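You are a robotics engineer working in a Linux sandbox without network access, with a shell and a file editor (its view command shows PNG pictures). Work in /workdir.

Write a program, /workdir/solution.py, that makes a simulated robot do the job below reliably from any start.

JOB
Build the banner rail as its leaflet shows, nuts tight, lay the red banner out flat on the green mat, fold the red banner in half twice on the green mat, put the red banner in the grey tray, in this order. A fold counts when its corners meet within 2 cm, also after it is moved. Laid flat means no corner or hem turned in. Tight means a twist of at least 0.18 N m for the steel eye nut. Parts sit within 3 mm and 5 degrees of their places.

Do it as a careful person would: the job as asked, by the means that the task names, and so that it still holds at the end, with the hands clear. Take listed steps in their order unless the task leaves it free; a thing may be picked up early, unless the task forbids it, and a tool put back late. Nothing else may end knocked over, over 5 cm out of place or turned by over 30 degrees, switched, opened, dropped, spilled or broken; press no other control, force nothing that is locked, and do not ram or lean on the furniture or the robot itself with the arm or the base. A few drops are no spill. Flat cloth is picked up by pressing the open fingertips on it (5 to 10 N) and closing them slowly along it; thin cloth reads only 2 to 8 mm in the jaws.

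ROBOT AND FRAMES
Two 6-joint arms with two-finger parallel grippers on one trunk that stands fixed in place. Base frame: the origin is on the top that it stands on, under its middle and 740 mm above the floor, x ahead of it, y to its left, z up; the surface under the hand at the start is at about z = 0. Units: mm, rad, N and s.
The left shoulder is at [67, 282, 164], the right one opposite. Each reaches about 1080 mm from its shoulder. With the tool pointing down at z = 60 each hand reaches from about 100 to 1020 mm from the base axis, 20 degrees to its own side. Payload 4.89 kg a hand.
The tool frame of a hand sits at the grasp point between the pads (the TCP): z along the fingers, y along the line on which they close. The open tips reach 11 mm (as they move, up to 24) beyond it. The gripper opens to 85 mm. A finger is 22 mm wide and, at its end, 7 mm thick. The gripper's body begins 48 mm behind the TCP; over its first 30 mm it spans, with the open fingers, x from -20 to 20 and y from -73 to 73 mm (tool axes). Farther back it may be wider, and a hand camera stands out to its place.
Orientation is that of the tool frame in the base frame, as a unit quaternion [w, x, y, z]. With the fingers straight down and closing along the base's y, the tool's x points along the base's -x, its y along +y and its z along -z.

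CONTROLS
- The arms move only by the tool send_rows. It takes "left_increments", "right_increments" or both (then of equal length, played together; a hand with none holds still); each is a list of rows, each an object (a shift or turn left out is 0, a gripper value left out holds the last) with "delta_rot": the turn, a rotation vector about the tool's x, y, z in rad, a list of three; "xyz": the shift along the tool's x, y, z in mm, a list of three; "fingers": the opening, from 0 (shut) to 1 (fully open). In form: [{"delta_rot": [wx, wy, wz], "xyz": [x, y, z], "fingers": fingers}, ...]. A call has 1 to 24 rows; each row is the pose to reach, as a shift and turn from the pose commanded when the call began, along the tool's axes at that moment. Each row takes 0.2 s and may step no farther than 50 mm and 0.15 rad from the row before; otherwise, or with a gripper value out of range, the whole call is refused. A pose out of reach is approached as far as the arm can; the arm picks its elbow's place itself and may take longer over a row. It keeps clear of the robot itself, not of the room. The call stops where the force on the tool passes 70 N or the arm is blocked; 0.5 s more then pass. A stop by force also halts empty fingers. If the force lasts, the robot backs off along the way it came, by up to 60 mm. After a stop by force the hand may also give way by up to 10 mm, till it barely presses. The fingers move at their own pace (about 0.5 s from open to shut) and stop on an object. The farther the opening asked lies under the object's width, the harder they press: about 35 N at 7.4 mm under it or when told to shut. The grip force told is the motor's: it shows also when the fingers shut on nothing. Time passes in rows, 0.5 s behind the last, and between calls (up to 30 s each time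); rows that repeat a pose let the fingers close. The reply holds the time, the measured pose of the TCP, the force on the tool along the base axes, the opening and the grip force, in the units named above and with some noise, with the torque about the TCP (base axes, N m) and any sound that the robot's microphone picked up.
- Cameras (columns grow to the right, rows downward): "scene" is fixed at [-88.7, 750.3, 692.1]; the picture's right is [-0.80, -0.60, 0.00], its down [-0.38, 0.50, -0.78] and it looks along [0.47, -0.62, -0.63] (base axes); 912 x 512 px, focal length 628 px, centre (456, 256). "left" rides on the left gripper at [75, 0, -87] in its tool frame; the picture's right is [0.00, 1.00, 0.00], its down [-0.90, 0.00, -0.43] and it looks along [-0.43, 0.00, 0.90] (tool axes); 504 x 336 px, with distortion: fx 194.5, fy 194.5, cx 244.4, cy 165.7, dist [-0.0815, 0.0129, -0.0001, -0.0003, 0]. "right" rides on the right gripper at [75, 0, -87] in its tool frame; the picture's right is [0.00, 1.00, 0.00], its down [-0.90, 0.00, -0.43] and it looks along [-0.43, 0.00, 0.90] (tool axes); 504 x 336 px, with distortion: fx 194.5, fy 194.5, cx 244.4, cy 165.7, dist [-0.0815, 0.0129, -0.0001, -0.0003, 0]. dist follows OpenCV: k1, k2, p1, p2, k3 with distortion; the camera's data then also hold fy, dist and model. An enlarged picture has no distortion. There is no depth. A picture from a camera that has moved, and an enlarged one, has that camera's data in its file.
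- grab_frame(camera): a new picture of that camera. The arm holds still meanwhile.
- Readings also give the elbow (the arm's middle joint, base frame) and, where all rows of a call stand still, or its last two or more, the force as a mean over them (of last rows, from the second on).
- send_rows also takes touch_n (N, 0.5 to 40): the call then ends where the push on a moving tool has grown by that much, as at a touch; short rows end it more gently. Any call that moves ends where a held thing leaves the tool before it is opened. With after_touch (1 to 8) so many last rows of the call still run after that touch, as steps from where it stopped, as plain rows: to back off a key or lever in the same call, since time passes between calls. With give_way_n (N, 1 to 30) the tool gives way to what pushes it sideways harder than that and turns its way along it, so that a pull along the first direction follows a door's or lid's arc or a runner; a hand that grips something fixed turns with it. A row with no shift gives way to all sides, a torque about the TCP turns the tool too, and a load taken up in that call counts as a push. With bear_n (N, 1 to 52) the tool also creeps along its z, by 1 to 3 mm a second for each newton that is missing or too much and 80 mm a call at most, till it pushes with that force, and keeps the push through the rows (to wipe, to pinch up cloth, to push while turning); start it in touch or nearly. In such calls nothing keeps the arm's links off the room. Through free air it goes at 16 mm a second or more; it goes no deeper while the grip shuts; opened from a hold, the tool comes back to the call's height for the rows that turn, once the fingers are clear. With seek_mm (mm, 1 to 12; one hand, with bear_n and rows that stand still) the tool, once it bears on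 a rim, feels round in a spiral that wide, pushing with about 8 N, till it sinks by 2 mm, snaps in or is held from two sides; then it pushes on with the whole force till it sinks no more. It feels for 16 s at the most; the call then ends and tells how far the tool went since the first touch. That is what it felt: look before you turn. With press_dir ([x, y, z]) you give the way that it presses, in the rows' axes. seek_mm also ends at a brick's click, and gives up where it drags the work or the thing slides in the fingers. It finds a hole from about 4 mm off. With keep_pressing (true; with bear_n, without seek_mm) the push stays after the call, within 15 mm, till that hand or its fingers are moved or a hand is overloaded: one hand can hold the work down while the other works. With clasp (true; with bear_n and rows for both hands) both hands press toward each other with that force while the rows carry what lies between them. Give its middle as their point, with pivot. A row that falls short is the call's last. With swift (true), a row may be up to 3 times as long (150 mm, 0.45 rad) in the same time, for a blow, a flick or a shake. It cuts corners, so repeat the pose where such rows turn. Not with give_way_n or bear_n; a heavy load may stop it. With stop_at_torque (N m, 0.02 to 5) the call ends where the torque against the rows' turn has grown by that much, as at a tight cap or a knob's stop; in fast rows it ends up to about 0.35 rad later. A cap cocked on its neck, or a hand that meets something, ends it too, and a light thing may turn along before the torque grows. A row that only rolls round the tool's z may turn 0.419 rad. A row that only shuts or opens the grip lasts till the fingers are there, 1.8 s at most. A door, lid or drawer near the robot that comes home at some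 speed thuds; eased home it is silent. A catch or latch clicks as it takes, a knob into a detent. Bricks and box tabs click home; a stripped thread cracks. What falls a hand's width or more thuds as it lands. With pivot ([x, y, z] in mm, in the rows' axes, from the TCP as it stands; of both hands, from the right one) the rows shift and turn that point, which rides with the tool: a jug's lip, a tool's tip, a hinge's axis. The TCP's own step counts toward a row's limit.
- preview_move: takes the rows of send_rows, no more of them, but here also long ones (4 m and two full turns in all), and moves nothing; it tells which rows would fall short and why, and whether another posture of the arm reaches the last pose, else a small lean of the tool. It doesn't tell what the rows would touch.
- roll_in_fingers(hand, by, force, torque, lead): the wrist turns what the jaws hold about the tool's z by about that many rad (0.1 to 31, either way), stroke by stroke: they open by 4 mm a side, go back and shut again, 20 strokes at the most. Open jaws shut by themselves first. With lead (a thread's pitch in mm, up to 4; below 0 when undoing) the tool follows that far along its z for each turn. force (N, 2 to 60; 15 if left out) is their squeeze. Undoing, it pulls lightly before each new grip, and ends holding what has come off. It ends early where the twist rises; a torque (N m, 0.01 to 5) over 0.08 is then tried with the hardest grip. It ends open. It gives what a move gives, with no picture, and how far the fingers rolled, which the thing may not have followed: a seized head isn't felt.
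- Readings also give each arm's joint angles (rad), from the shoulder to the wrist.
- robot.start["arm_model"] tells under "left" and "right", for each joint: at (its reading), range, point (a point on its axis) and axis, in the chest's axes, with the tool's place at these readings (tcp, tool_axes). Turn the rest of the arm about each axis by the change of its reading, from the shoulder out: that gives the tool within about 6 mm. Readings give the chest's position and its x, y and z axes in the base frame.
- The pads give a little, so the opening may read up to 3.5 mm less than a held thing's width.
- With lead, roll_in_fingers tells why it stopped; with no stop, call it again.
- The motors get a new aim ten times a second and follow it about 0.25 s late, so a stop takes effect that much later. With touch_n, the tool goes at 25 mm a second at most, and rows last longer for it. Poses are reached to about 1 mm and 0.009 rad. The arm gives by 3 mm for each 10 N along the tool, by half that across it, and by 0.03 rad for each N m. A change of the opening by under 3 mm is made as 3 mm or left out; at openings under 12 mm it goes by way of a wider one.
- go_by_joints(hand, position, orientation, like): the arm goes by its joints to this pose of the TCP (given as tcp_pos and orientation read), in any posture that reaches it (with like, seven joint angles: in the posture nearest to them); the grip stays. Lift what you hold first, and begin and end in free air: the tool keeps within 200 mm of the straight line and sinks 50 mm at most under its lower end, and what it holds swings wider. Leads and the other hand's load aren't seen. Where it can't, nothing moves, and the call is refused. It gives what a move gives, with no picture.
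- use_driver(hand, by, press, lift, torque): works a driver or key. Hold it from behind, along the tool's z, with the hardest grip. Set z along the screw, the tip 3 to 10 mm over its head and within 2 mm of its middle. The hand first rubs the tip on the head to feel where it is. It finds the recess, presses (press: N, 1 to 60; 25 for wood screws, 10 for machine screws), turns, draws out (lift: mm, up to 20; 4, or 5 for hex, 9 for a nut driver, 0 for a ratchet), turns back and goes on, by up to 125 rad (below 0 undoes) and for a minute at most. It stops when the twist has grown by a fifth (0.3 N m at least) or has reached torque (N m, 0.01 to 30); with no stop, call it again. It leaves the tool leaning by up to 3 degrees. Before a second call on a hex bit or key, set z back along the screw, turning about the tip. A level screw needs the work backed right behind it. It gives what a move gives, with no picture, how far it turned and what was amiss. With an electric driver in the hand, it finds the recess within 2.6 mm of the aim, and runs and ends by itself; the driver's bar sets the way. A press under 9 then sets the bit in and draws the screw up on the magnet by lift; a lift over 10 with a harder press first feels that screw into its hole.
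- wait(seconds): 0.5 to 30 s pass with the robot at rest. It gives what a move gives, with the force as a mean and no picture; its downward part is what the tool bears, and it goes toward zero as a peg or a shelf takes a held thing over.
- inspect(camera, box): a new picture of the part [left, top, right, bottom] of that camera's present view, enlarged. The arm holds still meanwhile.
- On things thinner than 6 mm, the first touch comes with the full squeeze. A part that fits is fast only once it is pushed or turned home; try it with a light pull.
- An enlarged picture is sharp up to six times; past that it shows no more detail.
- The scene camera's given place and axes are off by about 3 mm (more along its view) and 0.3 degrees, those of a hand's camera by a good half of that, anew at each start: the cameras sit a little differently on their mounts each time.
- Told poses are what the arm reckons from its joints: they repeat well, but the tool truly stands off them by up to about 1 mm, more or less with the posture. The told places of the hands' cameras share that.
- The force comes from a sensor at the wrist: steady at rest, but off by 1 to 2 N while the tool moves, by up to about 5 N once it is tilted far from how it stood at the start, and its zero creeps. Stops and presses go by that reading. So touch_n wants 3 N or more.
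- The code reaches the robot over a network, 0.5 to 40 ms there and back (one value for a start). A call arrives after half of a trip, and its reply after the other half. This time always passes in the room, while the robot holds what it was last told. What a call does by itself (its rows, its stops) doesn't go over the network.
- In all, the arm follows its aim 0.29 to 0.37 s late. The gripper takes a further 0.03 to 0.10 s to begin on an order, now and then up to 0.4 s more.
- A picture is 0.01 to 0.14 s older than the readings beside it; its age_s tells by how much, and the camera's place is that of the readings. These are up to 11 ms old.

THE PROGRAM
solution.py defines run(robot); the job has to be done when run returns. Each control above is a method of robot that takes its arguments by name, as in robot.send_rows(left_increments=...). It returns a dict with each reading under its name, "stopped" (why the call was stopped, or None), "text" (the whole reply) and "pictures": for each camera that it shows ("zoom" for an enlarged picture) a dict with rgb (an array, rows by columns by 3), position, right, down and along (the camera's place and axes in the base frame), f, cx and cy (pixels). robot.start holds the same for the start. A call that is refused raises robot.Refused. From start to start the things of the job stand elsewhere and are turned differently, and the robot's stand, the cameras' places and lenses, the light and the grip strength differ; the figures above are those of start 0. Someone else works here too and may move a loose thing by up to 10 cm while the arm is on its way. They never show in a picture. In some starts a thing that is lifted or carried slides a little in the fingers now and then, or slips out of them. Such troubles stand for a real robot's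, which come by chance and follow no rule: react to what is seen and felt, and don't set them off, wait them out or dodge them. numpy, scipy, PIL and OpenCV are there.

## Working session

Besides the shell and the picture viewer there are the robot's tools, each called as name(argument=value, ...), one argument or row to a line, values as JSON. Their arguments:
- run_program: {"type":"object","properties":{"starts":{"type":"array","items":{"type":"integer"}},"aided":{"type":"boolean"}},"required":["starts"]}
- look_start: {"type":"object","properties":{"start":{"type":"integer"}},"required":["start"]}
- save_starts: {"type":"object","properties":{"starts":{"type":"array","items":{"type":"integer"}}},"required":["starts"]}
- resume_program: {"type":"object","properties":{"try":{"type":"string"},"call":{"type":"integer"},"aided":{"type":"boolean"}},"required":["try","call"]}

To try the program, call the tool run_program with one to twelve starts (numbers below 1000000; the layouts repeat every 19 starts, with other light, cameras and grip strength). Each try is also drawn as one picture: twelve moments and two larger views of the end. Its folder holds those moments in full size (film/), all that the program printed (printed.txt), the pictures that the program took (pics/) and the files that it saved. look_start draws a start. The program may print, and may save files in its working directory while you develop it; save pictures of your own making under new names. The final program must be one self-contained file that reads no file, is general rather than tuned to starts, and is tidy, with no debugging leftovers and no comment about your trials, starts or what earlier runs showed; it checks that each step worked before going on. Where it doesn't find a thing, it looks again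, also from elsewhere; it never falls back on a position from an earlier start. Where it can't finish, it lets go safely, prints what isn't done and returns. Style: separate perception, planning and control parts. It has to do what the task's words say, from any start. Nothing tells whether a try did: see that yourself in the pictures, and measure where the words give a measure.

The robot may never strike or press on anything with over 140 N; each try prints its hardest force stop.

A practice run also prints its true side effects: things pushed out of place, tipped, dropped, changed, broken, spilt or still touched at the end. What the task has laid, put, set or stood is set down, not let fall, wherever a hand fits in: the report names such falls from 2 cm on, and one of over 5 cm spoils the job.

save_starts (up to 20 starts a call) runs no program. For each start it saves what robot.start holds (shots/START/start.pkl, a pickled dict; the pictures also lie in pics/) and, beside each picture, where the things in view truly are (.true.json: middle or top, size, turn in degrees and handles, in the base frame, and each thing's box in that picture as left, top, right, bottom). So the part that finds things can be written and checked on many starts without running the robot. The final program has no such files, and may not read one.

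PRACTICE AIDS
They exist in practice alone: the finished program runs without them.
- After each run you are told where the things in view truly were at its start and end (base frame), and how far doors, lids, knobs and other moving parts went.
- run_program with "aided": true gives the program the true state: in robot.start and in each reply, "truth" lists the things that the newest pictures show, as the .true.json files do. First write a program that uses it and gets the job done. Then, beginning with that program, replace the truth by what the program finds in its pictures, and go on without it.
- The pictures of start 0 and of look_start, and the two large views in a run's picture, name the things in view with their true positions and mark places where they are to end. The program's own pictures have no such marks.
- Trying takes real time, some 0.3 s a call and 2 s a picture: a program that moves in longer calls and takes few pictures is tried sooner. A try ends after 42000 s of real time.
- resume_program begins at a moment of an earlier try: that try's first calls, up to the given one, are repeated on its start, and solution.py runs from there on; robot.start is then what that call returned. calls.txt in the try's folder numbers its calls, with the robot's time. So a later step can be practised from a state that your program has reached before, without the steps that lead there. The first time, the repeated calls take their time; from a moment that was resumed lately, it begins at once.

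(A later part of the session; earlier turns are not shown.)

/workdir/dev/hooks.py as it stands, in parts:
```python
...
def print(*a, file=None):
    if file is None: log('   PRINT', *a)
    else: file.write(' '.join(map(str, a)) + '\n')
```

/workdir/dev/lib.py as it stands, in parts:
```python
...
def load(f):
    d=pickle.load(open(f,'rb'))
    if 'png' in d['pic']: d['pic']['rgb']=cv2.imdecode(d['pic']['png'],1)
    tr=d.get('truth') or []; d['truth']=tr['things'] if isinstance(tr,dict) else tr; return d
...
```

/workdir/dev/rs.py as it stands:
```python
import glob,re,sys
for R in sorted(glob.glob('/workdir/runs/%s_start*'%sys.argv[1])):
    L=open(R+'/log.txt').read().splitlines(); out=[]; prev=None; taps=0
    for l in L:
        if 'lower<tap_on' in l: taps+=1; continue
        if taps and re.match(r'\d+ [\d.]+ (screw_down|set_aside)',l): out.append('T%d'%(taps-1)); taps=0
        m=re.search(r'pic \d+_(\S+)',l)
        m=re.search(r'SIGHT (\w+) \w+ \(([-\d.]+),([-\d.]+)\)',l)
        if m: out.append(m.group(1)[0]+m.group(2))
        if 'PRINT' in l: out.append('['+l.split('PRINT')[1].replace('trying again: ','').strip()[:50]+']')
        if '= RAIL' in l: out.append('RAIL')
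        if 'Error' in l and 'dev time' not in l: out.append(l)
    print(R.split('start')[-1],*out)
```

```bash
cd /workdir; cat src/10_geometry.py src/20_vision.py src/40_grasps.py; python dev/rs.py 100 | cut -c1-260 | head -60
```

```text
"""Builds the banner rail, lays the banner out flat, folds it twice and puts it in the tray.

The parts follow in this order: geometry, perception, planning, control and the job itself.
Lengths are in mm and angles in rad, in the robot's base frame.
"""
import math
from collections import namedtuple

import cv2
import numpy as np
from scipy import ndimage, optimize
from scipy.spatial.transform import Rotation

# ======================================================================================
# Geometry
# ======================================================================================

UP = np.array([0.0, 0.0, 1.0])
TOOL_DOWN = np.diag([-1.0, 1.0, -1.0])
HANDS = ("left", "right")


class Failed(Exception):
    """A step of the job cannot be completed."""


class Mishap(Exception):
    """An attempt went wrong; another one may succeed."""


def vec(*values):
    return np.array(values, float)


def unit(v):
    v = np.asarray(v, float)
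    return v / max(np.linalg.norm(v), 1e-9)


def norm(v):
    return float(np.linalg.norm(v))


def at_height(p, z):
    return vec(p[0], p[1], z)


def heading(v):
    return math.atan2(v[1], v[0])


def direction(angle):
    return vec(math.cos(angle), math.sin(angle))


def across(v):
    return vec(-v[1], v[0])


def wrap(angle, period=2 * math.pi):
    return (angle + period / 2) % period - period / 2


def turn(rotvec):
    return Rotation.from_rotvec(rotvec).as_matrix()


def rotvec_of(matrix):
    return Rotation.from_matrix(matrix).as_rotvec()


def tool(yaw=0.0, pitch=0.0):
    """Tool axes, fingers down. The camera faces along yaw; pitch > 0 leans the hand that way."""
    return turn([0, 0, yaw]) @ turn([0, pitch, 0]) @ TOOL_DOWN


def other(hand):
    return "right" if hand == "left" else "left"


# The arms: base axes, the side on which the wrist is set off, and link lengths.
ARM_BASE = {"left": vec(60, 420), "right": vec(60, -420)}
WRIST_SIDE = {"left": -1.0, "right": 1.0}
WRIST_OFFSET, WRIST_TO_TCP = 133.0, 242.0


def finger_reach(opening):
    """How far the fingertips stand beyond the TCP."""
    return 24.0 - 13.0 * (opening / 85.0) ** 2.5


def arm_heading(hand, position, axes=TOOL_DOWN):
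    """The direction in which the arm's plane points when its hand has this pose."""
    wrist = (position - WRIST_TO_TCP * axes[:, 2])[:2] - ARM_BASE[hand]
    return heading(wrist) - WRIST_SIDE[hand] * math.asin(min(1.0, WRIST_OFFSET / norm(wrist)))


def split_yaw(axes):
    """Returns yaw and lean (a rotation vector) with axes = Rz(yaw) turn(lean) TOOL_DOWN."""
    _, _, z, w = Rotation.from_matrix(axes @ TOOL_DOWN).as_quat()
    yaw = wrap(2 * math.atan2(z, w))
    return yaw, rotvec_of(turn([0, 0, -yaw]) @ axes @ TOOL_DOWN)


def wrist_roll(hand, position, axes):
    return wrap(split_yaw(axes)[0] - arm_heading(hand, position, axes))


def swing_path(hand, start, end, count=12):
    """Poses between two poses that circle the arm's base and keep the wrist within its range."""
    ends = []
    for p, r in (start, end):
        offset = p[:2] - ARM_BASE[hand]
        bearing = wrap(heading(offset) + WRIST_SIDE[hand] * 0.6) - WRIST_SIDE[hand] * 0.6
        facing = bearing + wrap(arm_heading(hand, p, r) - bearing)
        ends.append(np.r_[bearing, norm(offset), p[2], facing + wrist_roll(hand, p, r), split_yaw(r)[1]])
    poses = []
    for k in range(1, count + 1):
        v = ends[0] + (ends[1] - ends[0]) * k / count
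        poses.append((at_height(ARM_BASE[hand] + v[1] * direction(v[0]), v[2]),
                      turn([0, 0, v[3]]) @ turn(v[4:]) @ TOOL_DOWN))
    return poses


def leveled(axes):
    return tool(split_yaw(axes)[0])

# ======================================================================================
# Perception: cameras, top views and outline fitting
# ======================================================================================

FINGER_LINE = 0.13
TABLE_WARMTH, WARMTH_SPAN = 0.43, 0.48


def hue(rgb):
    """About 0 for grey and for the table, below -0.5 for the mat, above 0.3 for the banner."""
    logs = np.log(rgb.astype(np.float32) + 4)
    return logs[..., 0] + logs[..., 2] - 2 * logs[..., 1]


def warmth(rgb):
    logs = np.log(rgb.astype(np.float32) + 4)
    return logs[..., 0] - logs[..., 2]


def lightness(rgb):
    return np.log(rgb.astype(np.float32).mean(-1) + 4)


def disc(radius):
    size = 2 * max(1, int(round(radius))) + 1
    return cv2.getStructuringElement(cv2.MORPH_ELLIPSE, (size, size))


def morph(mask, operation, radius):
    return cv2.morphologyEx(mask.astype(np.uint8), operation, disc(radius)) > 0


def largest(mask):
    labels, count = ndimage.label(mask)
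    return labels == 1 + np.bincount(labels.ravel(), minlength=2)[1:].argmax() if count else mask


def hull(mask):
    filled = np.zeros(mask.shape, np.uint8)
    if mask.any():
        cv2.fillConvexPoly(filled, cv2.convexHull(np.argwhere(mask)[:, ::-1].astype(np.int32)), 1)
    return filled > 0


class View:
    """A picture with its camera; mount corrects the told camera pose (shift, turn; camera axes)."""

    def __init__(self, picture, mount=np.zeros(6)):
        self.picture = picture
        self.rgb = np.asarray(picture["rgb"])[:, :, :3]
        told = np.array([picture["right"], picture["down"], picture["along"]], float).T
        self.eye = np.array(picture["position"], float) + told @ mount[:3]
        self.axes = told @ turn(mount[3:])
        self.focal = vec(picture["f"], picture.get("fy", picture["f"]))
        self.centre = vec(picture["cx"], picture["cy"]) - 0.5
        self.radial = np.array(picture.get("dist", [0, 0]), float)[:2]
        self.tensors = {}

    def project(self, points):
        local = (np.asarray(points, float) - self.eye) @ self.axes
        xy = local[..., :2] / np.maximum(local[..., 2:], 1.0)
        r2 = np.minimum((xy ** 2).sum(-1, keepdims=True), 9.0)
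        return xy * (1 + self.radial[0] * r2 + self.radial[1] * r2 ** 2) * self.focal + self.centre

    def scale(self, point):
        """Pixels to a millimetre at this point."""
        return self.focal[0] / max(1.0, (np.asarray(point, float) - self.eye) @ self.axes[:, 2])

    def shows(self, pixels, past_fingers=False):
        """Which pixels lie in the picture, and as a rule above the hand's own fingers."""
        height, width = self.rgb.shape[:2]
        bottom = height - 1 if past_fingers else min(height - 1, self.centre[1] + FINGER_LINE * self.focal[1])
        return (pixels[..., 0] >= 1) & (pixels[..., 0] <= width - 2) & (pixels[..., 1] >= 1) & (pixels[..., 1] <= bottom - 1)

    def edge_strength(self, pixels, normals, blur):
        """How clearly (0 to 1) the picture has an edge across the normals at these pixels."""
        blur = round(blur, 1)
        if blur not in self.tensors:
            image = np.log(self.rgb.astype(np.float32) + 25.0)
            gx, gy = (ndimage.gaussian_filter(image, (blur, blur, 0), order=order) * (2.5 * blur)
                      for order in ((0, 1, 0), (1, 0, 0)))
            self.tensors[blur] = [(a * b).mean(2) for a, b in ((gx, gx), (gx, gy), (gy, gy))]
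        where = [pixels[..., 1], pixels[..., 0]]
        xx, xy, yy = (ndimage.map_coordinates(t, where, order=1) for t in self.tensors[blur])
        nx, ny = normals[..., 0], normals[..., 1]
        over = np.maximum(xx * nx * nx + 2 * xy * nx * ny + yy * ny * ny, 0)
        strength = np.maximum(np.sqrt(over) - np.sqrt(np.maximum(xx + yy - over, 0)), 0)
        return strength / (strength + 0.15)


class Plan:
    """A picture laid out on a level plane; columns run along angle, rows across it."""

    def __init__(self, view, centre, half, z, pitch, angle=0.0):
        self.view, self.z, self.pitch = view, z, pitch
        self.basis = np.array([direction(angle), across(direction(angle))])
        count = np.round(np.ones(2) * half / pitch).astype(int)
        self.origin = np.asarray(centre[:2], float) - (count * pitch) @ self.basis
        self.xy = self.point(np.stack(np.meshgrid(*(np.arange(2 * n + 1) for n in count)), -1))
        pixels = view.project(np.dstack([self.xy, np.full(self.xy.shape[:2], z)])).astype(np.float32)
        shrink = pitch * view.scale(at_height(centre, z))
        source = cv2.GaussianBlur(view.rgb, (0, 0), 0.4 * shrink) if shrink > 1.5 else view.rgb
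        self.rgb = cv2.remap(source, pixels[..., 0], pixels[..., 1], cv2.INTER_LINEAR,
                             borderMode=cv2.BORDER_REPLICATE)
        self.seen = view.shows(pixels)

    def colours(self):
        """Hue, greyness (0 on the table, 1 on grey things) and lightness over that of the table."""
        rgb = cv2.GaussianBlur(self.rgb, (0, 0), 0.7)
        hues, warm, light = hue(rgb), warmth(rgb), lightness(rgb)
        table = self.seen & (np.abs(hues) < 0.2) & (np.abs(warm - TABLE_WARMTH) < 0.2)
        if table.sum() < 200:
            return hues, (TABLE_WARMTH - warm) / WARMTH_SPAN, light - np.median(light)
        return (hues - np.median(hues[table]), (np.median(warm[table]) - warm) / WARMTH_SPAN,
                light - np.median(light[table]))

    def point(self, pixels):
        return self.origin + (np.asarray(pixels, float) * self.pitch) @ self.basis

    def pixel(self, points):
        return (np.asarray(points, float)[..., :2] - self.origin) @ self.basis.T / self.pitch

    def cast(self, points):
        """The pixels at which points above or below the plane appear."""
        rays = np.asarray(points, float) - self.view.eye
        ground = self.view.eye + rays * (self.z - self.view.eye[2]) / rays[..., 2:]
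        return np.round(self.pixel(ground)).astype(np.int32)


def arc(centre, u, v, angles):
    """Points and tangents of a circle spanned by the radii u and v."""
    c, s = np.cos(angles)[:, None], np.sin(angles)[:, None]
    return np.hstack([centre + c * u + s * v, (c * v - s * u) / norm(u)])


def line(a, b, gap=1.0):
    shares = np.linspace(0.05, 0.95, max(2, int(norm(b - a) / gap)))[:, None]
    return np.hstack([a + shares * (b - a), np.tile(unit(b - a), (len(shares), 1))])


def circle(centre, axis, radius, gap=1.0):
    u = unit(np.cross(axis, vec(0.3, 0.9, 0.1))) * radius
    return arc(centre, u, np.cross(axis, u), np.linspace(0, 2 * math.pi, int(6.3 * radius / gap), endpoint=False))


def cylinder(eye, foot, top, radius, bore=0.0, gap=1.0):
    """The visible edges of a cylinder, as points with tangents."""
    near, far = (top, foot) if (eye - top) @ (top - foot) > (eye - foot) @ (foot - top) else (foot, top)
    axis = unit(near - far)
    side = unit(np.cross(axis, eye - near)) * radius
    front = np.cross(side, axis)
    half = np.linspace(-1.5, 1.5, int(3 * radius / gap))
    slant = norm(np.cross(axis, unit(eye - near)))
    edges = [circle(near, axis, radius, gap), arc(far, front, side, half)]
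    edges += [line(far + s, near + s, gap / max(slant, 0.05)) for s in (side, -side)]
    if bore and slant < 0.97:
        edges.append(circle(near, axis, bore, gap))
    return np.vstack(edges)


def outline_score(view, edges, blur, shifts=np.zeros((1, 2))):
    """The mean edge strength along the edges, for each level shift of them."""
    middle = edges[:, :3].mean(0)
    pixels = view.project(edges[:, :3])
    run = view.project(edges[:, :3] + 0.2 * edges[:, 3:]) - pixels
    normals = run[:, ::-1] * (1, -1) / np.maximum(np.linalg.norm(run, axis=1, keepdims=True), 1e-6)
    moves = view.project(middle + np.pad(shifts, ((0, 0), (0, 1)))) - view.project(middle)
    blur = max(0.9, blur * view.scale(middle))
    return view.edge_strength(pixels + moves[:, None], normals, blur).mean(1)


class Sighting:
    """Where a thing was seen: its place on the table, its heading and how well the outline fitted."""

    def __init__(self, xy, angle, score=1.0, kind="", floor=0.0):
        self.xy, self.angle, self.score, self.kind, self.floor = np.asarray(xy, float), angle, score, kind, floor


def fit_outline(view, shape, xy, reach, angles=(0.0,), blur=0.8):
    """Searches round xy, and over the angles, for the pose at which shape(eye, xy, angle) fits best."""
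    ticks = np.arange(-reach, reach + 0.01, 1.3 * blur)
    shifts = np.stack(np.meshgrid(ticks, ticks), -1).reshape(-1, 2)
    leads = []
    for angle in angles:
        scores = outline_score(view, shape(view.eye, xy, angle)[::2], blur, shifts)
        leads.append((scores.max(), *(xy + shifts[scores.argmax()]), angle))
    free = 3 if len(angles) > 1 else 2
    best = None
    for lead in sorted(leads, reverse=True)[:3]:
        pose = np.array(lead[1:])
        for width in (blur, 0.25):
            def misfit(change):
                x, y, angle = pose + np.pad(change, (0, 3 - free))
                return -outline_score(view, shape(view.eye, vec(x, y), angle), width)[0]
            steps = np.vstack([np.zeros(free), np.diag(vec(1, 1, 0.07)[:free] * width)])
            found = optimize.minimize(misfit, steps[0], method="Nelder-Mead",
                                      options={"initial_simplex": steps, "xatol": 0.02, "fatol": 1e-3, "maxfev": 70})
            pose[:free] += found.x
        if best is None or -found.fun > best.score:
            best = Sighting(pose[:2], pose[2], -found.fun)
    return best


def peak(scores):
    """The column and row of the highest score, to a fraction of a pixel."""
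    row, column = np.unravel_index(scores[1:-1, 1:-1].argmax(), np.array(scores.shape) - 2)
    place = []
    for first, (a, b, c) in ((column, scores[row + 1, column:column + 3]), (row, scores[row:row + 3, column + 1])):
        place.append(first + 1 + np.clip((a - c) / (2 * min(a - 2 * b + c, -1e-9)), -1, 1))
    return np.array(place)


def calibrate_mount(pictures, spot):
    """The camera mount error that makes pictures of one patterned spot agree, and their disagreement."""
    def pattern(view, half):
        grey = np.log(Plan(view, spot, half, spot[2], 0.2).rgb.astype(np.float32).sum(2) + 30)
        return cv2.GaussianBlur(grey, (0, 0), 1.5) - cv2.GaussianBlur(grey, (0, 0), 6)

    def misfit(values):
        mount, point = values[:6], at_height(values[6:], spot[2])
        views = [View(picture, mount) for picture in pictures]
        errors = [(view.project(point) - pixel) / view.scale(point) / 0.15 for view, pixel in zip(views, pixels)]
        return np.r_[np.ravel(errors), mount[:3] / 2.0, mount[3:] / 0.003]

    told = [View(picture) for picture in pictures]
    template, pixels = pattern(told[0], 15), []
    for view in told:
        shift = peak(cv2.matchTemplate(pattern(view, 24), template, cv2.TM_CCOEFF_NORMED)) * 0.2 - 9
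        pixels.append(view.project(spot + at_height(shift, 0)))
    found = optimize.least_squares(misfit, np.r_[np.zeros(6), spot[:2]], x_scale=[1, 1, 1, 0.003, 0.003, 0.003, 1, 1])
    return found.x[:6], 0.15 * np.abs(found.fun[:-6]).max()

# ======================================================================================
# Planning: routes, and grasps for the rigid parts
# ======================================================================================

HAND_CORNERS = np.array([(x, s * y, z) for s in (-1, 1) for x, y, z in (
    (20, 73, -48), (-20, 73, -48), (100, 25, -70), (45, 45, -110), (-45, 45, -110))], float)

# A way to hold a part: where along it and how high, the hand's turn to it, the width there, the
# opening with which the fingers come down, and how far their tips stay above the floor.
Hold = namedtuple("Hold", "offset height turn width opening tips")
HOLDS = {"strip": [Hold(0, 7, 0, 28, 42, 2)],
         "flat spacer": [Hold(0, 7, 0, 18, 30, 2)],
         "tipped spacer": [Hold(0, 7, 0, 18, 30, 2)],
         "lying nut": [Hold(-16.5, 12, 0, 22, 31, 2), Hold(10, 6, 0, 28.6, 37, 1.2), Hold(1, 4, math.pi / 2, 40, 48, 0.6)],
         "standing nut": [Hold(0, EYE_HEIGHT, 0, 6, 24, 17)]}


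def fingertip_corners(opening):
    return np.array([(x, s * (opening / 2 + y), finger_reach(opening))
                     for s in (-1, 1) for x in (-11, 0, 11) for y in (0, 7)], float)


def leaflet_clearance(leaflet, position, axes, opening=50.0):
    """How far the hand stays from the leaflet's slope."""
    if leaflet is None:
        return 100.0
    points = position + np.vstack([HAND_CORNERS, fingertip_corners(opening)]) @ axes.T
    along, side = leaflet.local(points).T
    slope = LEAFLET_SLOPE * np.minimum(LEAFLET_DEPTH / 2 - side, LEAFLET_DEPTH)
    over = (points[:, 2] - slope) / math.hypot(1, LEAFLET_SLOPE)
    return float(np.maximum(over, np.abs(along) - leaflet.size[0] / 2).min())


def plan_route(hand, start, goal, clearance, leaflet):
    """Poses from start to goal: up and away from the other arm's base, round the own one, and down."""
    ends = []
    for p, r in (start, goal):
        away = p[:2] - ARM_BASE[other(hand)]
        gate = ARM_BASE[other(hand)] + unit(away) * max(norm(away), 230.0)
        ends.append((at_height(gate if p[2] < clearance else p, max(p[2], clearance)), r))
    swing = [ends[0]] + swing_path(hand, *ends)
    lifted = [(p + UP * 1.7 * max(0.0, 25 - leaflet_clearance(leaflet, p, r)), r) for p, r in swing]
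    return [start] + lifted + [goal]


def leaned(axes, towards, angle):
    return turn(at_height(across(direction(towards)), 0) * angle) @ axes


def reach_margin(hand, position, axes):
    """How far a pose lies within the ring round the arm's base in which the wrist can be."""
    radius = norm((position - WRIST_TO_TCP * axes[:, 2])[:2] - ARM_BASE[hand])
    return min(radius - 268.0, 903.0 - radius)


class Grasp:
    """A way to take a part: yaw is the hand's heading before it leans by lean toward the heading towards."""

    def __init__(self, part, hold, hand, yaw, towards=0.0, lean=0.0):
        self.part, self.hold, self.hand, self.yaw, self.towards, self.lean = part, hold, hand, yaw, towards, lean
        self.axes = leaned(tool(yaw), towards, lean)
        corners = np.vstack([fingertip_corners(hold.opening), fingertip_corners(hold.width)]) @ self.axes.T
        aim = at_height(part.xy + hold.offset * direction(part.angle), part.floor + hold.height)
        back = (part.floor + hold.tips - corners[:, 2].min() - aim[2]) / self.axes[2, 2]
        self.position = aim + self.axes[:, 2] * back
        self.hover = self.position - 55 * self.axes[:, 2]

    def renewed(self, part):
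        """The same grasp for a new sighting of the part."""
        turned = 0.0 if part.kind == "flat spacer" else wrap(part.angle - self.part.angle, math.pi)
        return Grasp(part, self.hold, self.hand, self.yaw + turned, self.towards + turned, self.lean)

    def foot_in_hand(self):
        """Where the foot of the gripped part lies, in the hand's axes."""
        return self.axes.T @ (at_height(self.part.xy, self.part.floor) - self.position) * (1, 0, 1)

    def is_plain(self):
        return self.hand == "right" and self.lean == 0 and self.hold is HOLDS[self.part.kind][0]

    def resembles(self, grasp):
        return (self.hand == grasp.hand and norm(self.position - grasp.position) < 8
                and abs(math.sin(self.yaw - grasp.yaw)) < 0.3)


def grasp_cost(grasp, scene):
    tips = grasp.position + fingertip_corners(grasp.hold.opening) @ grasp.axes.T
    room = scene.room_at(tips, grasp.part)
    body = grasp.position + HAND_CORNERS @ grasp.axes.T
    crowded = max(0.0, 130.0 - np.linalg.norm(body[:, :2] - ARM_BASE[other(grasp.hand)], axis=1).min())
    posts = [(post - grasp.position) @ grasp.axes for post in scene.posts]
    return (4 * grasp.lean + 2.6 * (grasp.hand == "left") + (not grasp.is_plain())
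            + 1.5 * HOLDS[grasp.part.kind].index(grasp.hold)
            + 0.1 * abs(wrist_roll(grasp.hand, grasp.position, grasp.axes))
            + 0.3 * max(0.0, 6.0 - room) + 6 * (room < 0) + 0.01 * crowded
            + 6 * sum(abs(x) < 40 and abs(y) < 85 and z < -42 for x, y, z in posts)
            + 2 * sum(grasp.resembles(missed) for missed in scene.missed))


def leans_for(part, hand, yaw):
    """The leans (towards, angle) worth trying for a grasp."""
    if part.kind == "tipped spacer":
        return [(yaw, 0.45), (yaw + math.pi, 0.45)]
    ways = [yaw, yaw + math.pi]
    if part.kind == "lying nut":
        ways += [heading(part.xy - ARM_BASE["left"]), heading(ARM_BASE[hand] - part.xy)]
    return [(0.0, 0.0)] + [(towards, lean) for towards in ways for lean in (0.2, 0.35, 0.5)
                           if lean < 0.4 or abs(math.sin(towards - yaw)) < 0.7]


def grasp_options(part, scene):
    """Grasps of a part that look reachable, the best first."""
    if part.kind == "flat spacer":
        yaws = heading(part.xy - ARM_BASE["left"]) + np.arange(12) * math.pi / 6
    else:
        yaws = part.angle + vec(0, math.pi)
    grasps = [Grasp(part, hold, hand, yaw, *lean) for hold in HOLDS[part.kind] for hand in HANDS
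              for yaw in yaws + hold.turn for lean in leans_for(part, hand, yaw)]
    return sorted((grasp for grasp in grasps
                   if reach_margin(grasp.hand, grasp.position, grasp.axes) > 0
                   and abs(wrist_roll(grasp.hand, grasp.position, grasp.axes)) < 2.9
                   and leaflet_clearance(scene.leaflet, grasp.position, grasp.axes, grasp.hold.opening) > 6),
                  key=lambda grasp: grasp_cost(grasp, scene))
2024 [a move was cut short: stopped in row 3 (right hand] f-0.5 f0.1 f-0.2 f0.1 s-0.2 s-2.0 [the standing nut has slid in the fingers] s-0.3 s-2.0 [the standing nut has slid in the fingers] s-0.0 s-1.7 [the standing nut has slid in the fingers] s-0.2 s-1.4 [th
2025 f-1.1 f0.4 f-0.3 f0.7 [the flat spacer has slid in the fingers] f-0.5 f0.6 s-0.2 s-0.7 [the standing nut has slid in the fingers] s-0.6 s-1.0 [the standing nut has slid in the fingers] s0.0 s-4.0 [the standing nut has slid in the fingers] s0.3 s-3.6 [the 
2026 f0.2 f0.1 f-0.3 [a move was cut short: stopped in row 4 (right hand] f0.1 f0.2 s0.1 s-1.9 [the standing nut has slid in the fingers] s-0.2 s-2.1 [the standing nut has slid in the fingers] s-0.1 s-1.9 [the standing nut has slid in the fingers] s-0.3 s-2.2 
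406 f0.1 f0.6 f-0.2 f0.6 s-0.2 s-0.6 T1 s-0.0 s-1.1 [the standing nut has slid in the fingers] s-0.2 s-0.7 [the standing nut has slid in the fingers] s-0.6 s-1.2 [the standing nut has slid in the fingers] s-0.0 s-0.8 [the standing nut has slid in the fingers] 
411 f-1.2 f-0.3 f-0.4 f0.1 s-0.0 s-2.8 [the standing nut has slid in the fingers] s-0.3 s-2.7 [the standing nut has slid in the fingers] s0.1 s-1.8 [the standing nut has slid in the fingers] [the standing nut is no longer where it was seen] s-0.9 s-3.0 [the st
413 f-0.3 f-1.0 f0.1 f-1.3 s-0.2 s0.6 [the standing nut has slid in the fingers] [the fingers missed the standing nut] [the standing nut is no longer where it was seen] s0.1 s0.7 T1 s0.2 s0.9 T1 RAIL
418 f-0.0 f-0.9 f-0.0 f-0.1 [the standing nut slipped] s-0.0 s1.3 T1 s-0.2 s1.4 [the standing nut has slid in the fingers] s-0.1 s0.9 T1 RAIL
419 f-0.2 f-0.7 f0.2 f-0.7 s-0.1 s1.1 [the standing nut has slid in the fingers] [the standing nut is no longer where it was seen] s0.2 s0.9 [the standing nut has slid in the fingers] s0.0 s1.3 [the standing nut has slid in the fingers] s0.3 s0.7 [the standing
420 f-0.0 f-2.6 [the flat spacer has slid in the fingers] f0.0 f-0.1 f-0.0 f0.5 s-0.1 s2.2 [the standing nut has slid in the fingers] s0.5 s2.1 [the standing nut has slid in the fingers] s-0.0 s1.6 [the standing nut has slid in the fingers] s0.2 [a move was cu
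421 f0.2 f-1.2 f0.1 f-0.5 s0.1 s0.4 [the standing nut has slid in the fingers] s0.1 s0.9 [the standing nut has slid in the fingers] s-0.2 [a move was cut short: stopped in row 5 (right hand] s-0.1 [a move was cut short: stopped in row 5 (right hand] s0.1 s0.9 
422 f0.1 f1.1 [the flat spacer has slid in the fingers] f0.0 f-0.4 f0.1 f-0.5 s0.5 s-0.9 [the standing nut has slid in the fingers] s-0.2 s-1.3 [the standing nut has slid in the fingers] s-0.3 s-1.6 [the standing nut has slid in the fingers] s0.2 s-1.1 [the st
423 f-0.0 f0.9 f0.0 f1.4 s0.0 s-1.0 [the standing nut has slid in the fingers] s0.1 s-0.7 [the standing nut has slid in the fingers] [the fingers missed the standing nut] [the standing nut is no longer where it was seen] s-0.1 s-0.7 [the standing nut has slid 
```

```bash
cd /workdir; grep -n "SIGHT standing" -B3 -A2 runs/100_start411/log.txt | cut -c1-230 | head -40; cat dev/pk.py; ls runs/100_start411/pics | head -5
```

```text
179-133 146.9 grip<take touch_n=8 r(369.2,69.0,44.5) F(0.2,0.1,1.0) T0.01 j0.78 w23.9 
180-134 148.0 grip<take  r(369.2,69.0,44.4) F(0.1,-0.0,1.4) T0.02 j0.78 w6.1 
181-135   pic 040_sight_held
182:   = SIGHT standing nut (-0.0,-0.2)
183-   truth spacer(257.0,185.0,38.0)/10.0/0 spacer(487.0,185.0,38.0)/112.0/0 nut(371.0,69.0,23.0)/180.0/0 nut(375.0,348.0,8.0)/125.0/107
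184-136 149.2 grip<take  r(369.3,69.0,77.4) F(0.5,0.0,-0.3) T0.00 j0.78 w6.1 
185-137 152.5 poise<tap_on  r(255.4,184.9,103.6) F(1.1,-0.4,0.3) T0.01 j-2.19 w6.1 
186-138   pic 041_sight_held
187:   = SIGHT standing nut (-2.8,-0.1)
188-   truth spacer(257.0,185.0,38.0)/10.0/0 spacer(487.0,185.0,38.0)/112.0/0 nut(254.0,185.0,82.0)/5.0/0 nut(375.0,348.0,8.0)/125.0/107
189-   PRINT trying again: the standing nut has slid in the fingers
--
204-149 166.7 grip<take touch_n=8 r(371.4,70.1,43.9) F(0.8,-0.8,0.7) T0.01 j0.77 w23.9 
205-150 167.8 grip<take  r(371.3,70.1,43.9) F(0.4,-0.3,1.0) T0.02 j0.77 w6.1 
206-151   pic 044_sight_held
207:   = SIGHT standing nut (-0.3,-0.3)
208-   truth spacer(257.0,185.0,38.0)/10.0/0 spacer(487.0,185.0,38.0)/112.0/0 nut(373.0,71.0,23.0)/-180.0/0 nut(375.0,348.0,8.0)/125.0/107
209-152 169.0 grip<take  r(371.0,70.0,76.9) F(0.6,0.0,-0.5) T0.00 j0.77 w6.1 
210-153 172.3 poise<tap_on  r(255.5,184.7,102.8) F(1.2,0.0,0.0) T0.01 j-2.19 w6.1 
211-154   pic 045_sight_held
212:   = SIGHT standing nut (-2.7,0.0)
213-   truth spacer(257.0,185.0,38.0)/10.0/0 spacer(487.0,185.0,38.0)/112.0/0 nut(254.0,185.0,82.0)/6.0/0 nut(375.0,348.0,8.0)/125.0/107
214-   PRINT trying again: the standing nut has slid in the fingers
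--
229-165 188.3 grip<take touch_n=8 r(370.4,71.1,44.4) F(0.9,-0.6,0.2) T0.02 j0.77 w23.9 
230-166 189.4 grip<take  r(370.4,71.0,44.3) F(0.9,-0.4,0.3) T0.02 j0.77 w6.1 
231-167   pic 048_sight_held
232:   = SIGHT standing nut (0.1,-0.0)
233-   truth spacer(257.0,185.0,38.0)/10.0/0 spacer(487.0,185.0,38.0)/112.0/0 nut(373.0,71.0,23.0)/-180.0/0 nut(375.0,348.0,8.0)/125.0/107
234-168 190.6 grip<take  r(370.5,70.9,77.3) F(0.7,-0.5,-0.6) T0.00 j0.77 w6.1 
235-169 193.8 poise<tap_on  r(256.0,185.1,103.5) F(0.9,-0.7,0.3) T0.00 j-2.19 w6.1 
236-170   pic 049_sight_held
237:   = SIGHT standing nut (-1.8,-0.2)
238-   truth spacer(257.0,185.0,38.0)/10.0/0 spacer(487.0,185.0,38.0)/112.0/0 nut(254.0,185.0,82.0)/5.0/0 nut(375.0,348.0,8.0)/125.0/107
239-   PRINT trying again: the standing nut has slid in the fingers
--
271-192 219.9 grip<take touch_n=8 r(409.3,104.1,44.1) F(0.4,0.0,0.5) T0.02 j0.83 w24.9 
272-193 221.0 grip<take  r(409.1,104.2,44.1) F(0.4,-0.1,0.8) T0.02 j0.82 w6.1 
273-194   pic 059_sight_held
274:   = SIGHT standing nut (-0.9,-0.1)
import sys,cv2,numpy as np,glob,os,pickle
def sheet(files,cols=3,scale=1.0,out='/workdir/view/a.png'):
    ims=[]
    for f in files:
        if f.endswith('.pkl'):
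            d=pickle.load(open(f,'rb')); im=(cv2.imdecode(d['pic']['png'],1) if 'png' in d['pic'] else d['pic']['rgb'])[:,:,::-1].copy()
        else: im=cv2.imread(f)
        im=cv2.resize(im,(int(504*scale),int(504*scale*im.shape[0]/im.shape[1])),interpolation=cv2.INTER_AREA if scale<=1 else cv2.INTER_CUBIC)
        tag=[p for p in f.split('/') if 'start' in p]
        cv2.putText(im,(tag[0].split('start')[1] if tag else '')+' '+os.path.basename(f)[:-4],(4,14),0,0.45,(0,255,255),1)
        ims.append(im)
    H=max(i.shape[0] for i in ims)
    ims=[np.pad(i,((0,H-i.shape[0]),(0,0),(0,0))) for i in ims]
    while len(ims)%cols: ims.append(ims[0]*0)
    cv2.imwrite(out,np.vstack([np.hstack(ims[i:i+cols]) for i in range(0,len(ims),cols)]))
if __name__=='__main__':
    sheet(sys.argv[3:],int(sys.argv[1]),float(sys.argv[2]))
000_left.json
000_left.png
000_right.json
000_right.png
000_scene.json
```

```bash
cd /workdir; ls runs/100_start411 | head; ls runs/100_start411/*sight_held* | head -8; R=runs/100_start411; python dev/pk.py 2 1.0 $R/040_sight_held.pkl $R/041_sight_held.pkl $R/044_sight_held.pkl $R/045_sight_held.pkl
```

```text
001___init__.pkl
002___init__.pkl
003_overview.pkl
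004_search.pkl
005_search.pkl
006_search.pkl
007_search.pkl
008_search.pkl
009_search.pkl
010_search.pkl
runs/100_start411/029_sight_held.pkl
runs/100_start411/030_sight_held.pkl
runs/100_start411/034_sight_held.pkl
runs/100_start411/035_sight_held.pkl
runs/100_start411/040_sight_held.pkl
runs/100_start411/041_sight_held.pkl
runs/100_start411/044_sight_held.pkl
runs/100_start411/045_sight_held.pkl
```

View /workdir/view/a.png

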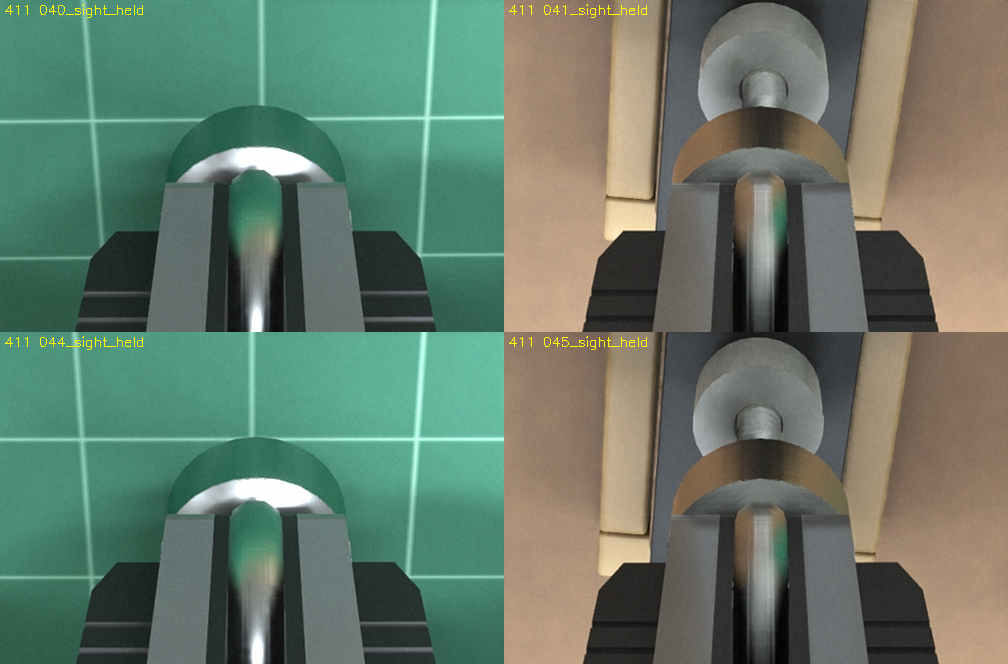

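```bash
cd /workdir; cat src/50_arms.py; cat dev/hooks.py | head -90
```

```text
# ======================================================================================
# Control: the two arms
# ======================================================================================

class Arms:
    """Moves the hands to poses in the base frame and keeps the newest readings."""

    ROWS = 24
    GIVE = 0.4  # mm for each newton along the tool

    def __init__(self, robot):
        self.robot = robot
        self.state = robot.start
        self.leaflet = None
        self.aim = {hand: (self.position(hand), self.axes(hand)) for hand in HANDS}

    def call(self, control, **arguments):
        try:
            reply = getattr(self.robot, control)(**arguments)
        except self.robot.Refused as refusal:
            raise Mishap(f"the robot refused {control}: {refusal}") from refusal
        if "left_tcp_pos" in reply:
            self.state = reply
        return reply

    def position(self, hand):
        return np.array(self.state[hand + "_tcp_pos"], float)

    def axes(self, hand):
        w, x, y, z = self.state[hand + "_orientation"]
        return Rotation.from_quat([x, y, z, w]).as_matrix()

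    def width(self, hand):
        return float(self.state[hand + "_width"])

    def force(self, hand):
        return np.array(self.state.get(hand + "_mean force", self.state[hand + "_ft_force"]), float)

    def twist(self, hand):
        return float(self.state[hand + "_ft_torque"][2])

    def joints(self, hand):
        return np.array(self.state[hand + "_joint angles"], float)

    def rows(self, hand, poses):
        """The rows for poses (position, axes, opening or None), counted from the commanded pose."""
        p0, r0 = self.aim[hand]
        return [{"xyz": (r0.T @ (p - p0)).tolist(), "delta_rot": rotvec_of(r0.T @ r).tolist(),
                 **({} if opening is None else {"fingers": float(np.clip(opening / 85.0, 0, 1))})}
                for p, r, opening in poses]

    def note_aim(self, hand, asked, stopped, pressing):
        """Keeps track of the commanded pose, which stops and presses move away from the pose asked."""
        (p, r), force = (self.position(hand), self.axes(hand)), self.force(hand)
        if stopped or norm(p - asked[0]) > 2.5 + self.GIVE * norm(force) + 100 * pressing:
            asked = (p, r)
        if pressing:
            self.aim[hand] = (asked[0] + r[:, 2] * ((p - self.GIVE * force - asked[0]) @ r[:, 2]), asked[1])
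        else:
            trust = 0.25 * (norm(force) < 2.5)
            self.aim[hand] = (asked[0] + trust * (p - asked[0]), asked[1] @ turn(trust * rotvec_of(asked[1].T @ r)))

    def play(self, tracks, **options):
        """Runs equally long lists of (position, axes, opening or None), one pose a row."""
        for first in range(0, len(next(iter(tracks.values()))), self.ROWS):
            parts = {hand: poses[first:first + self.ROWS] for hand, poses in tracks.items()}
            reply = self.call("send_rows", **{hand + "_increments": self.rows(hand, poses)
                                              for hand, poses in parts.items()}, **options)
            for hand, poses in parts.items():
                self.note_aim(hand, poses[-1], reply["stopped"], "bear_n" in options)
            if reply["stopped"] or any(norm(self.aim[hand][0] - poses[-1][0]) > 2 for hand, poses in parts.items()):
                break
        return reply

    def follow(self, stages, step=48.0, swing=0.145, **options):
        """Passes through stages, each {hand: (position, axes, opening)}; None keeps a value."""
        hands = [hand for hand in HANDS if any(hand in stage for stage in stages)]
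        now = dict(self.aim)
        tracks = {hand: [] for hand in hands}
        for stage in stages:
            legs = {}
            for hand in hands:
                p0, r0 = now[hand]
                p, r, opening = (tuple(stage.get(hand, ())) + (None,) * 3)[:3]
                now[hand] = (p0 if p is None else np.asarray(p, float), r0 if r is None else r)
                legs[hand] = (p0, r0, now[hand][0] - p0, rotvec_of(r0.T @ now[hand][1]), opening)
            pace = stage.get("step", step)
            count = max([stage.get("rows", 1)] + [
                math.ceil(max(norm(leg[2]) / pace, norm(leg[3]) / swing) - 1e-6) for leg in legs.values()])
            for hand, (p0, r0, shift, rotation, opening) in legs.items():
                tracks[hand] += [(p0 + shift * k / count, r0 @ turn(rotation * k / count), opening)
                                 for k in range(1, count + 1)]
        if max([step] + [stage.get("step", 0) for stage in stages]) > 50 or swing > 0.15:
            options["swift"] = True
        return self.play(tracks, **options)

    def move(self, hand, position=None, axes=None, opening=None, **options):
        return self.follow([{hand: (position, axes, opening)}], **options)

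    def shift(self, hand, offset, opening=None, **options):
        return self.move(hand, self.aim[hand][0] + offset, None, opening, **options)

    def move_and_weigh(self, hand, position, step):
        """Moves a hand and lets it rest; returns the downward pull on it."""
        self.follow([{hand: (position,)}, {"rows": 4}], step=step)
        return -self.force(hand)[2]

    def roll(self, hand, angle, pace, **options):
        """Turns a hand about its own axis, by pace a row."""
        (p, r), count = self.aim[hand], max(2, math.ceil(abs(angle) / pace))
        return self.play({hand: [(p, r @ turn(UP * angle * k / count), None) for k in range(1, count + 1)]}, **options)

    def route(self, hand, goal, clearance):
        return plan_route(hand, self.aim[hand], goal, clearance, self.leaflet)

    def travel(self, goals, clearance=140.0, step=90.0, swing=0.3, opening=None):
        """Takes hands to {hand: (position, axes)} in arcs, no lower than clearance on the way."""
        routes = {hand: self.route(hand, goal, clearance) for hand, goal in goals.items()}
        costs = {hand: np.cumsum([0.0] + [
            max(norm(b[0] - a[0]) / step, norm(rotvec_of(a[1].T @ b[1])) / swing, 1e-4)
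            for a, b in zip(route, route[1:])]) for hand, route in routes.items()}
        count = math.ceil(max(cost[-1] for cost in costs.values()) + 0.8)
        shares = np.cumsum([0.6] + [1.0] * (count - 2) + [0.6])[:count]
        tracks = {}
        for hand, route in routes.items():
            marks = np.interp(shares / shares[-1] * costs[hand][-1], costs[hand], np.arange(len(route)))
            tracks[hand] = []
            for mark in marks:
                k = min(int(mark), len(route) - 2)
                (p0, r0), (p1, r1), part = route[k], route[k + 1], mark - k
                tracks[hand].append((p0 + (p1 - p0) * part, r0 @ turn(rotvec_of(r0.T @ r1) * part), opening))
        stopped = self.play(tracks, **({"swift": True} if step > 48 or swing > 0.145 else {}))["stopped"]
        if stopped:
            raise Mishap(f"a move was cut short: {stopped}")
        if 6 < max(norm(self.position(hand) - goal[0]) for hand, goal in goals.items()) < 40:
            self.follow([goals])
        for hand, goal in goals.items():
            self.expect_at(hand, goal[0])

    def expect_at(self, hand, position, tolerance=10.0):
        if norm(self.position(hand) - position) > tolerance:
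            raise Mishap(f"the {hand} hand did not get where it was sent")

    def edge_aside(self, hand):
        """Shifts a hand that is up against the robot itself, the first way that is free; tells whether one was."""
        position, axes = self.aim[hand]
        outward = at_height(unit((position - WRIST_TO_TCP * axes[:, 2])[:2] - ARM_BASE[hand]), 0)
        for way in (outward, vec(1, 0, 0), vec(0, SIDE[hand], 0), -outward, vec(0, -SIDE[hand], 0)):
            if self.can_follow(hand, [(position + 25 * way, axes)]):
                self.shift(hand, 25 * way)
                return True
        return False

    def can_follow(self, hand, poses):
        rows = self.rows(hand, [(p, r, None) for p, r in poses])
        return self.call("preview_move", **{hand + "_increments": rows})["text"].startswith("every row")

import pickle, time, sys, traceback
REAL_RUN = run
T0 = time.time(); PICN = [0]; TRUTH = {}
def log(*a):
    with open('log.txt', 'a') as f: print(*a, file=f)
def _who(skip=()):
    f = sys._getframe(2); names = []
    while f and len(names) < 2:
        n = f.f_code.co_name
        if n not in ('call', 'roll', 'play', 'follow', 'move', 'shift', 'travel', 'enlarge', 'spot', 'area', 'whole', 'reach', '<lambda>', '<listcomp>', '<genexpr>', '<dictcomp>', '_call', '_call2', '_w') : names.append(n)
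        f = f.f_back
    return '<'.join(names)
def f1(v): return '(' + ','.join('%.1f' % x for x in v) + ')'
LIMIT = [520]
_call0 = Arms.call; CALLN = [0]
def _call(self, control, **k):
    CALLN[0] += 1
    if self.state['time_s'] > LIMIT[0]: raise SystemError('dev time limit')
    try: r = _call0(self, control, **k)
    except Exception as e:
        log(CALLN[0], 'REFUSED', _who(), control, str(e)[:200]); raise
    tr = r.get('truth') or []
    tr = tr['things'] if isinstance(tr, dict) else tr
    TRUTH['now'] = tr
    if control in ('grab_frame', 'inspect'):
        pic = dict(r['pictures']['zoom' if control == 'inspect' else k['camera']]); PICN[0] += 1
        pic['png'] = cv2.imencode('.png', np.asarray(pic.pop('rgb')))[1]
        name = '%03d_%s' % (PICN[0], _who().split('<')[0])
        pickle.dump({'pic': pic, 'truth': tr, 'hand': k['camera'], 'mount': TRUTH.get('mount', {}).get(k['camera']), 'state': {a: b for a, b in self.state.items() if a not in ('pictures', 'truth', 'text', 'arm_model')}}, open(name + '.pkl', 'wb'))
        log(CALLN[0], '  pic', name)
    elif control == 'preview_move':
        if not r['text'].startswith('every'): log(CALLN[0], '  no', _who(), r['text'][:110].replace('\n', ' '))
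    else:
        hs = [h for h in HANDS if h + '_increments' in k or k.get('hand') == h] or HANDS
        opt = ' '.join('%s=%.2g' % (a, b) for a, b in k.items() if isinstance(b, (int, float)) and a != 'swift')
        for key in r:
            if 'sound' in key and r[key]: log('   SOUND', r[key])
        s = (r['stopped'] or ''); s = s.split('): ')[-1][:45] if s else ''
        log(CALLN[0], r['time_s'], _who(), opt, *['%s%s F%s T%.2f j%.2f w%.1f' % (h[0], f1(r[h + '_tcp_pos']), f1(r.get(h + '_mean force', r[h + '_ft_force'])), r[h + '_ft_torque'][2], r[h + '_joint angles'][-1], r[h + '_width']) for h in hs], ('STOP ' + s) if s else '')
    return r
Arms.call = _call
_eyes0 = Eyes.__init__
def _eyes(self, arms):
    _eyes0(self, arms); TRUTH['mount'] = self.mount
Eyes.__init__ = _eyes
def show(x):
    if isinstance(x, Sighting): return '[%s %s %.0f s%.2f]' % (x.kind, f1(x.xy), math.degrees(x.angle), x.score)
    if isinstance(x, Box): return '[box %s %.1f %s]' % (f1(x.xy), math.degrees(x.angle), f1(x.size))
    if isinstance(x, Grasp): return '[grasp %s %s o%.0f yaw%.2f lean%.2f>%.2f]' % (x.part.kind, x.hand, x.hold.offset, x.yaw, x.lean, x.towards)
    if isinstance(x, np.ndarray): return f1(x.ravel()[:12])
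    if isinstance(x, (list, tuple)): return '(' + ' '.join(show(y) for y in x) + ')'
    if isinstance(x, float): return '%.2f' % x
    return str(x)[:150]
def trace(owner, *names):
    for name in names:
        def make(fn, name):
            def _w(*a, **k):
                r = fn(*a, **k); log('   =', name, show(r)); return r
            return _w
        if owner is None: globals()[name] = make(globals()[name], name)
        else: setattr(owner, name, make(getattr(owner, name), name))
def truths(*keys):
    log('   truth', *['%s%s/%s/%s' % (t['name'].split()[-1], f1(t.get('centre', t.get('top'))), t.get('yaw'), t.get('tilt')) for t in TRUTH.get('now', []) if any(k in t['name'] for k in keys)])
def guarded(go):
    def run(robot):
        try: go(robot)
        except Exception: log(traceback.format_exc())
        log('real', time.time() - T0)
    return run

def print(*a, file=None):
    if file is None: log('   PRINT', *a)
    else: file.write(' '.join(map(str, a)) + '\n')
```

```bash
cd /workdir; python - <<'E'
import pickle,numpy as np
np.set_printoptions(precision=3,suppress=True)
for n in ('040','041','044','045'):
    d=pickle.load(open(f'runs/100_start411/{n}_sight_held.pkl','rb'))
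    print(n,{k:(v if k!='pic' else {a:b for a,b in v.items() if a not in('png','rgb')}) for k,v in d.items() if k!='truth'})
E
```

```text
040 {'pic': {'position': array([292.7,  69.4, 130.9]), 'right': array([ 0.006,  1.   , -0.   ]), 'down': array([ 0.901, -0.006,  0.434]), 'along': array([ 0.434, -0.003, -0.901]), 'f': 1214.9, 'cx': 254.6, 'cy': 70.3, 'age_s': 0.099}, 'hand': 'right', 'mount': array([-0.201, -0.151, -0.443,  0.   , -0.001, -0.001]), 'state': {'stopped': None, 'time_s': 148.0, 'left_tcp_pos': [-239.8, 793.9, 353.2], 'left_orientation': [0.001, 0.901, -0.434, -0.004], 'left_ft_force': [-0.1, 0.3, -0.1], 'left_mean force': [-0.17, 0.13, -0.08], 'left_ft_torque': [-0.04, -0.02, -0.01], 'left_width': 26.0, 'left_grasp_force': 0.1, 'left_joint angles': [-2.529, -0.079, 0.0, 1.632, 1.56, 1.574, -0.283], 'left_elbow': [91.0, 407.1, 587.9], 'right_tcp_pos': [369.2, 69.0, 44.4], 'right_orientation': [0.003, 0.003, 1.0, 0.0], 'right_ft_force': [0.1, 0.0, 1.2], 'right_mean force': [0.07, -0.03, 1.35], 'right_ft_torque': [0.0, 0.02, 0.02], 'right_width': 6.1, 'right_grasp_force': 22.5, 'right_joint angles': [0.775, 0.422, 0.0, 1.894, 2.32, 1.574, 0.782], 'right_elbow': [179.1, -293.1, 552.0], "right joints allow a turn about the tool's z of": [2.269, -3.84], 'chest position': [0.0, -0.1, 163.9], 'chest axes': [[1.0, 0.0, 0.0], [0.0, 1.0, 0.0], [0.0, 0.0, 1.0]]}}
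041 {'pic': {'position': array([329.5, 191.7, 190.4]), 'right': array([ 0.095, -0.996, -0.003]), 'down': array([-0.896, -0.087,  0.436]), 'along': array([-0.434, -0.039, -0.9  ]), 'f': 1195.5, 'cx': 255.4, 'cy': 72.1, 'age_s': 0.075}, 'hand': 'right', 'mount': array([-0.201, -0.151, -0.443,  0.   , -0.001, -0.001]), 'state': {'stopped': None, 'time_s': 152.5, 'left_tcp_pos': [-239.8, 793.9, 353.2], 'left_orientation': [0.001, 0.901, -0.434, -0.004], 'left_ft_force': [-0.1, 0.3, 0.0], 'left_ft_torque': [-0.03, -0.02, -0.01], 'left_width': 26.0, 'left_grasp_force': 0.0, 'left_joint angles': [-2.529, -0.079, 0.0, 1.632, 1.56, 1.574, -0.283], 'left_elbow': [91.1, 407.0, 587.8], 'right_tcp_pos': [255.4, 184.9, 103.6], 'right_orientation': [-0.002, 0.999, 0.047, -0.003], 'right_ft_force': [1.1, -0.4, 0.3], 'right_ft_torque': [0.06, 0.15, 0.01], 'right_width': 6.1, 'right_grasp_force': 21.8, 'right_joint angles': [1.044, 0.45, 0.0, 1.66, 2.108, 1.564, -2.192], 'right_elbow': [146.8, -257.0, 547.0], "right joints allow a turn about the tool's z of": [5.236, -0.873], 'chest position': [0.0, -0.1, 163.9], 'chest axes': [[1.0, 0.0, 0.0], [0.0, 1.0, 0.0], [0.0, 0.0, 1.0]]}}
044 {'pic': {'position': array([295.2,  69.3, 131.1]), 'right': array([-0.005,  1.   ,  0.005]), 'down': array([0.903, 0.002, 0.43 ]), 'along': array([ 0.43 ,  0.006, -0.903]), 'f': 1204.0, 'cx': 254.5, 'cy': 70.9, 'age_s': 0.068}, 'hand': 'right', 'mount': array([-0.201, -0.151, -0.443,  0.   , -0.001, -0.001]), 'state': {'stopped': None, 'time_s': 167.8, 'left_tcp_pos': [-240.0, 793.9, 353.2], 'left_orientation': [0.001, 0.901, -0.434, -0.004], 'left_ft_force': [-0.3, -0.6, -0.5], 'left_mean force': [-0.2, -0.41, -0.57], 'left_ft_torque': [0.09, -0.04, 0.0], 'left_width': 26.0, 'left_grasp_force': 0.1, 'left_joint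 angles': [-2.529, -0.079, 0.0, 1.632, 1.56, 1.574, -0.283], 'left_elbow': [91.0, 407.1, 588.0], 'right_tcp_pos': [371.3, 70.1, 43.9], 'right_orientation': [0.0, -0.002, 1.0, 0.003], 'right_ft_force': [0.5, -0.3, 0.9], 'right_mean force': [0.43, -0.3, 0.98], 'right_ft_torque': [0.08, 0.09, 0.02], 'right_width': 6.1, 'right_grasp_force': 21.9, 'right_joint angles': [0.771, 0.426, 0.0, 1.888, 2.32, 1.567, 0.766], 'right_elbow': [181.0, -292.8, 551.0], "right joints allow a turn about the tool's z of": [2.269, -3.665], 'chest position': [0.0, -0.1, 163.9], 'chest axes': [[1.0, 0.0, 0.0], [0.0, 1.0, 0.0], [0.0, 0.0, 1.0]]}}
045 {'pic': {'position': array([329.3, 192.3, 189.6]), 'right': array([ 0.098, -0.995,  0.006]), 'down': array([-0.897, -0.086,  0.434]), 'along': array([-0.432, -0.048, -0.901]), 'f': 1191.3, 'cx': 255.7, 'cy': 72.5, 'age_s': 0.074}, 'hand': 'right', 'mount': array([-0.201, -0.151, -0.443,  0.   , -0.001, -0.001]), 'state': {'stopped': None, 'time_s': 172.3, 'left_tcp_pos': [-240.0, 794.0, 353.2], 'left_orientation': [0.001, 0.901, -0.434, -0.004], 'left_ft_force': [-0.1, -0.4, -0.3], 'left_ft_torque': [0.06, -0.02, -0.01], 'left_width': 26.0, 'left_grasp_force': 0.1, 'left_joint angles': [-2.529, -0.079, 0.0, 1.632, 1.56, 1.574, -0.283], 'left_elbow': [91.0, 407.1, 588.0], 'right_tcp_pos': [255.5, 184.7, 102.8], 'right_orientation': [0.003, 0.999, 0.049, -0.002], 'right_ft_force': [1.2, 0.0, 0.0], 'right_ft_torque': [0.0, 0.16, 0.01], 'right_width': 6.1, 'right_grasp_force': 21.5, 'right_joint angles': [1.045, 0.452, 0.0, 1.656, 2.101, 1.571, -2.194], 'right_elbow': [147.1, -256.0, 546.0], "right joints allow a turn about the tool's z of": [5.236, -0.873], 'chest position': [0.0, -0.1, 163.9], 'chest axes': [[1.0, 0.0, 0.0], [0.0, 1.0, 0.0], [0.0, 0.0,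 1.0]]}}
```

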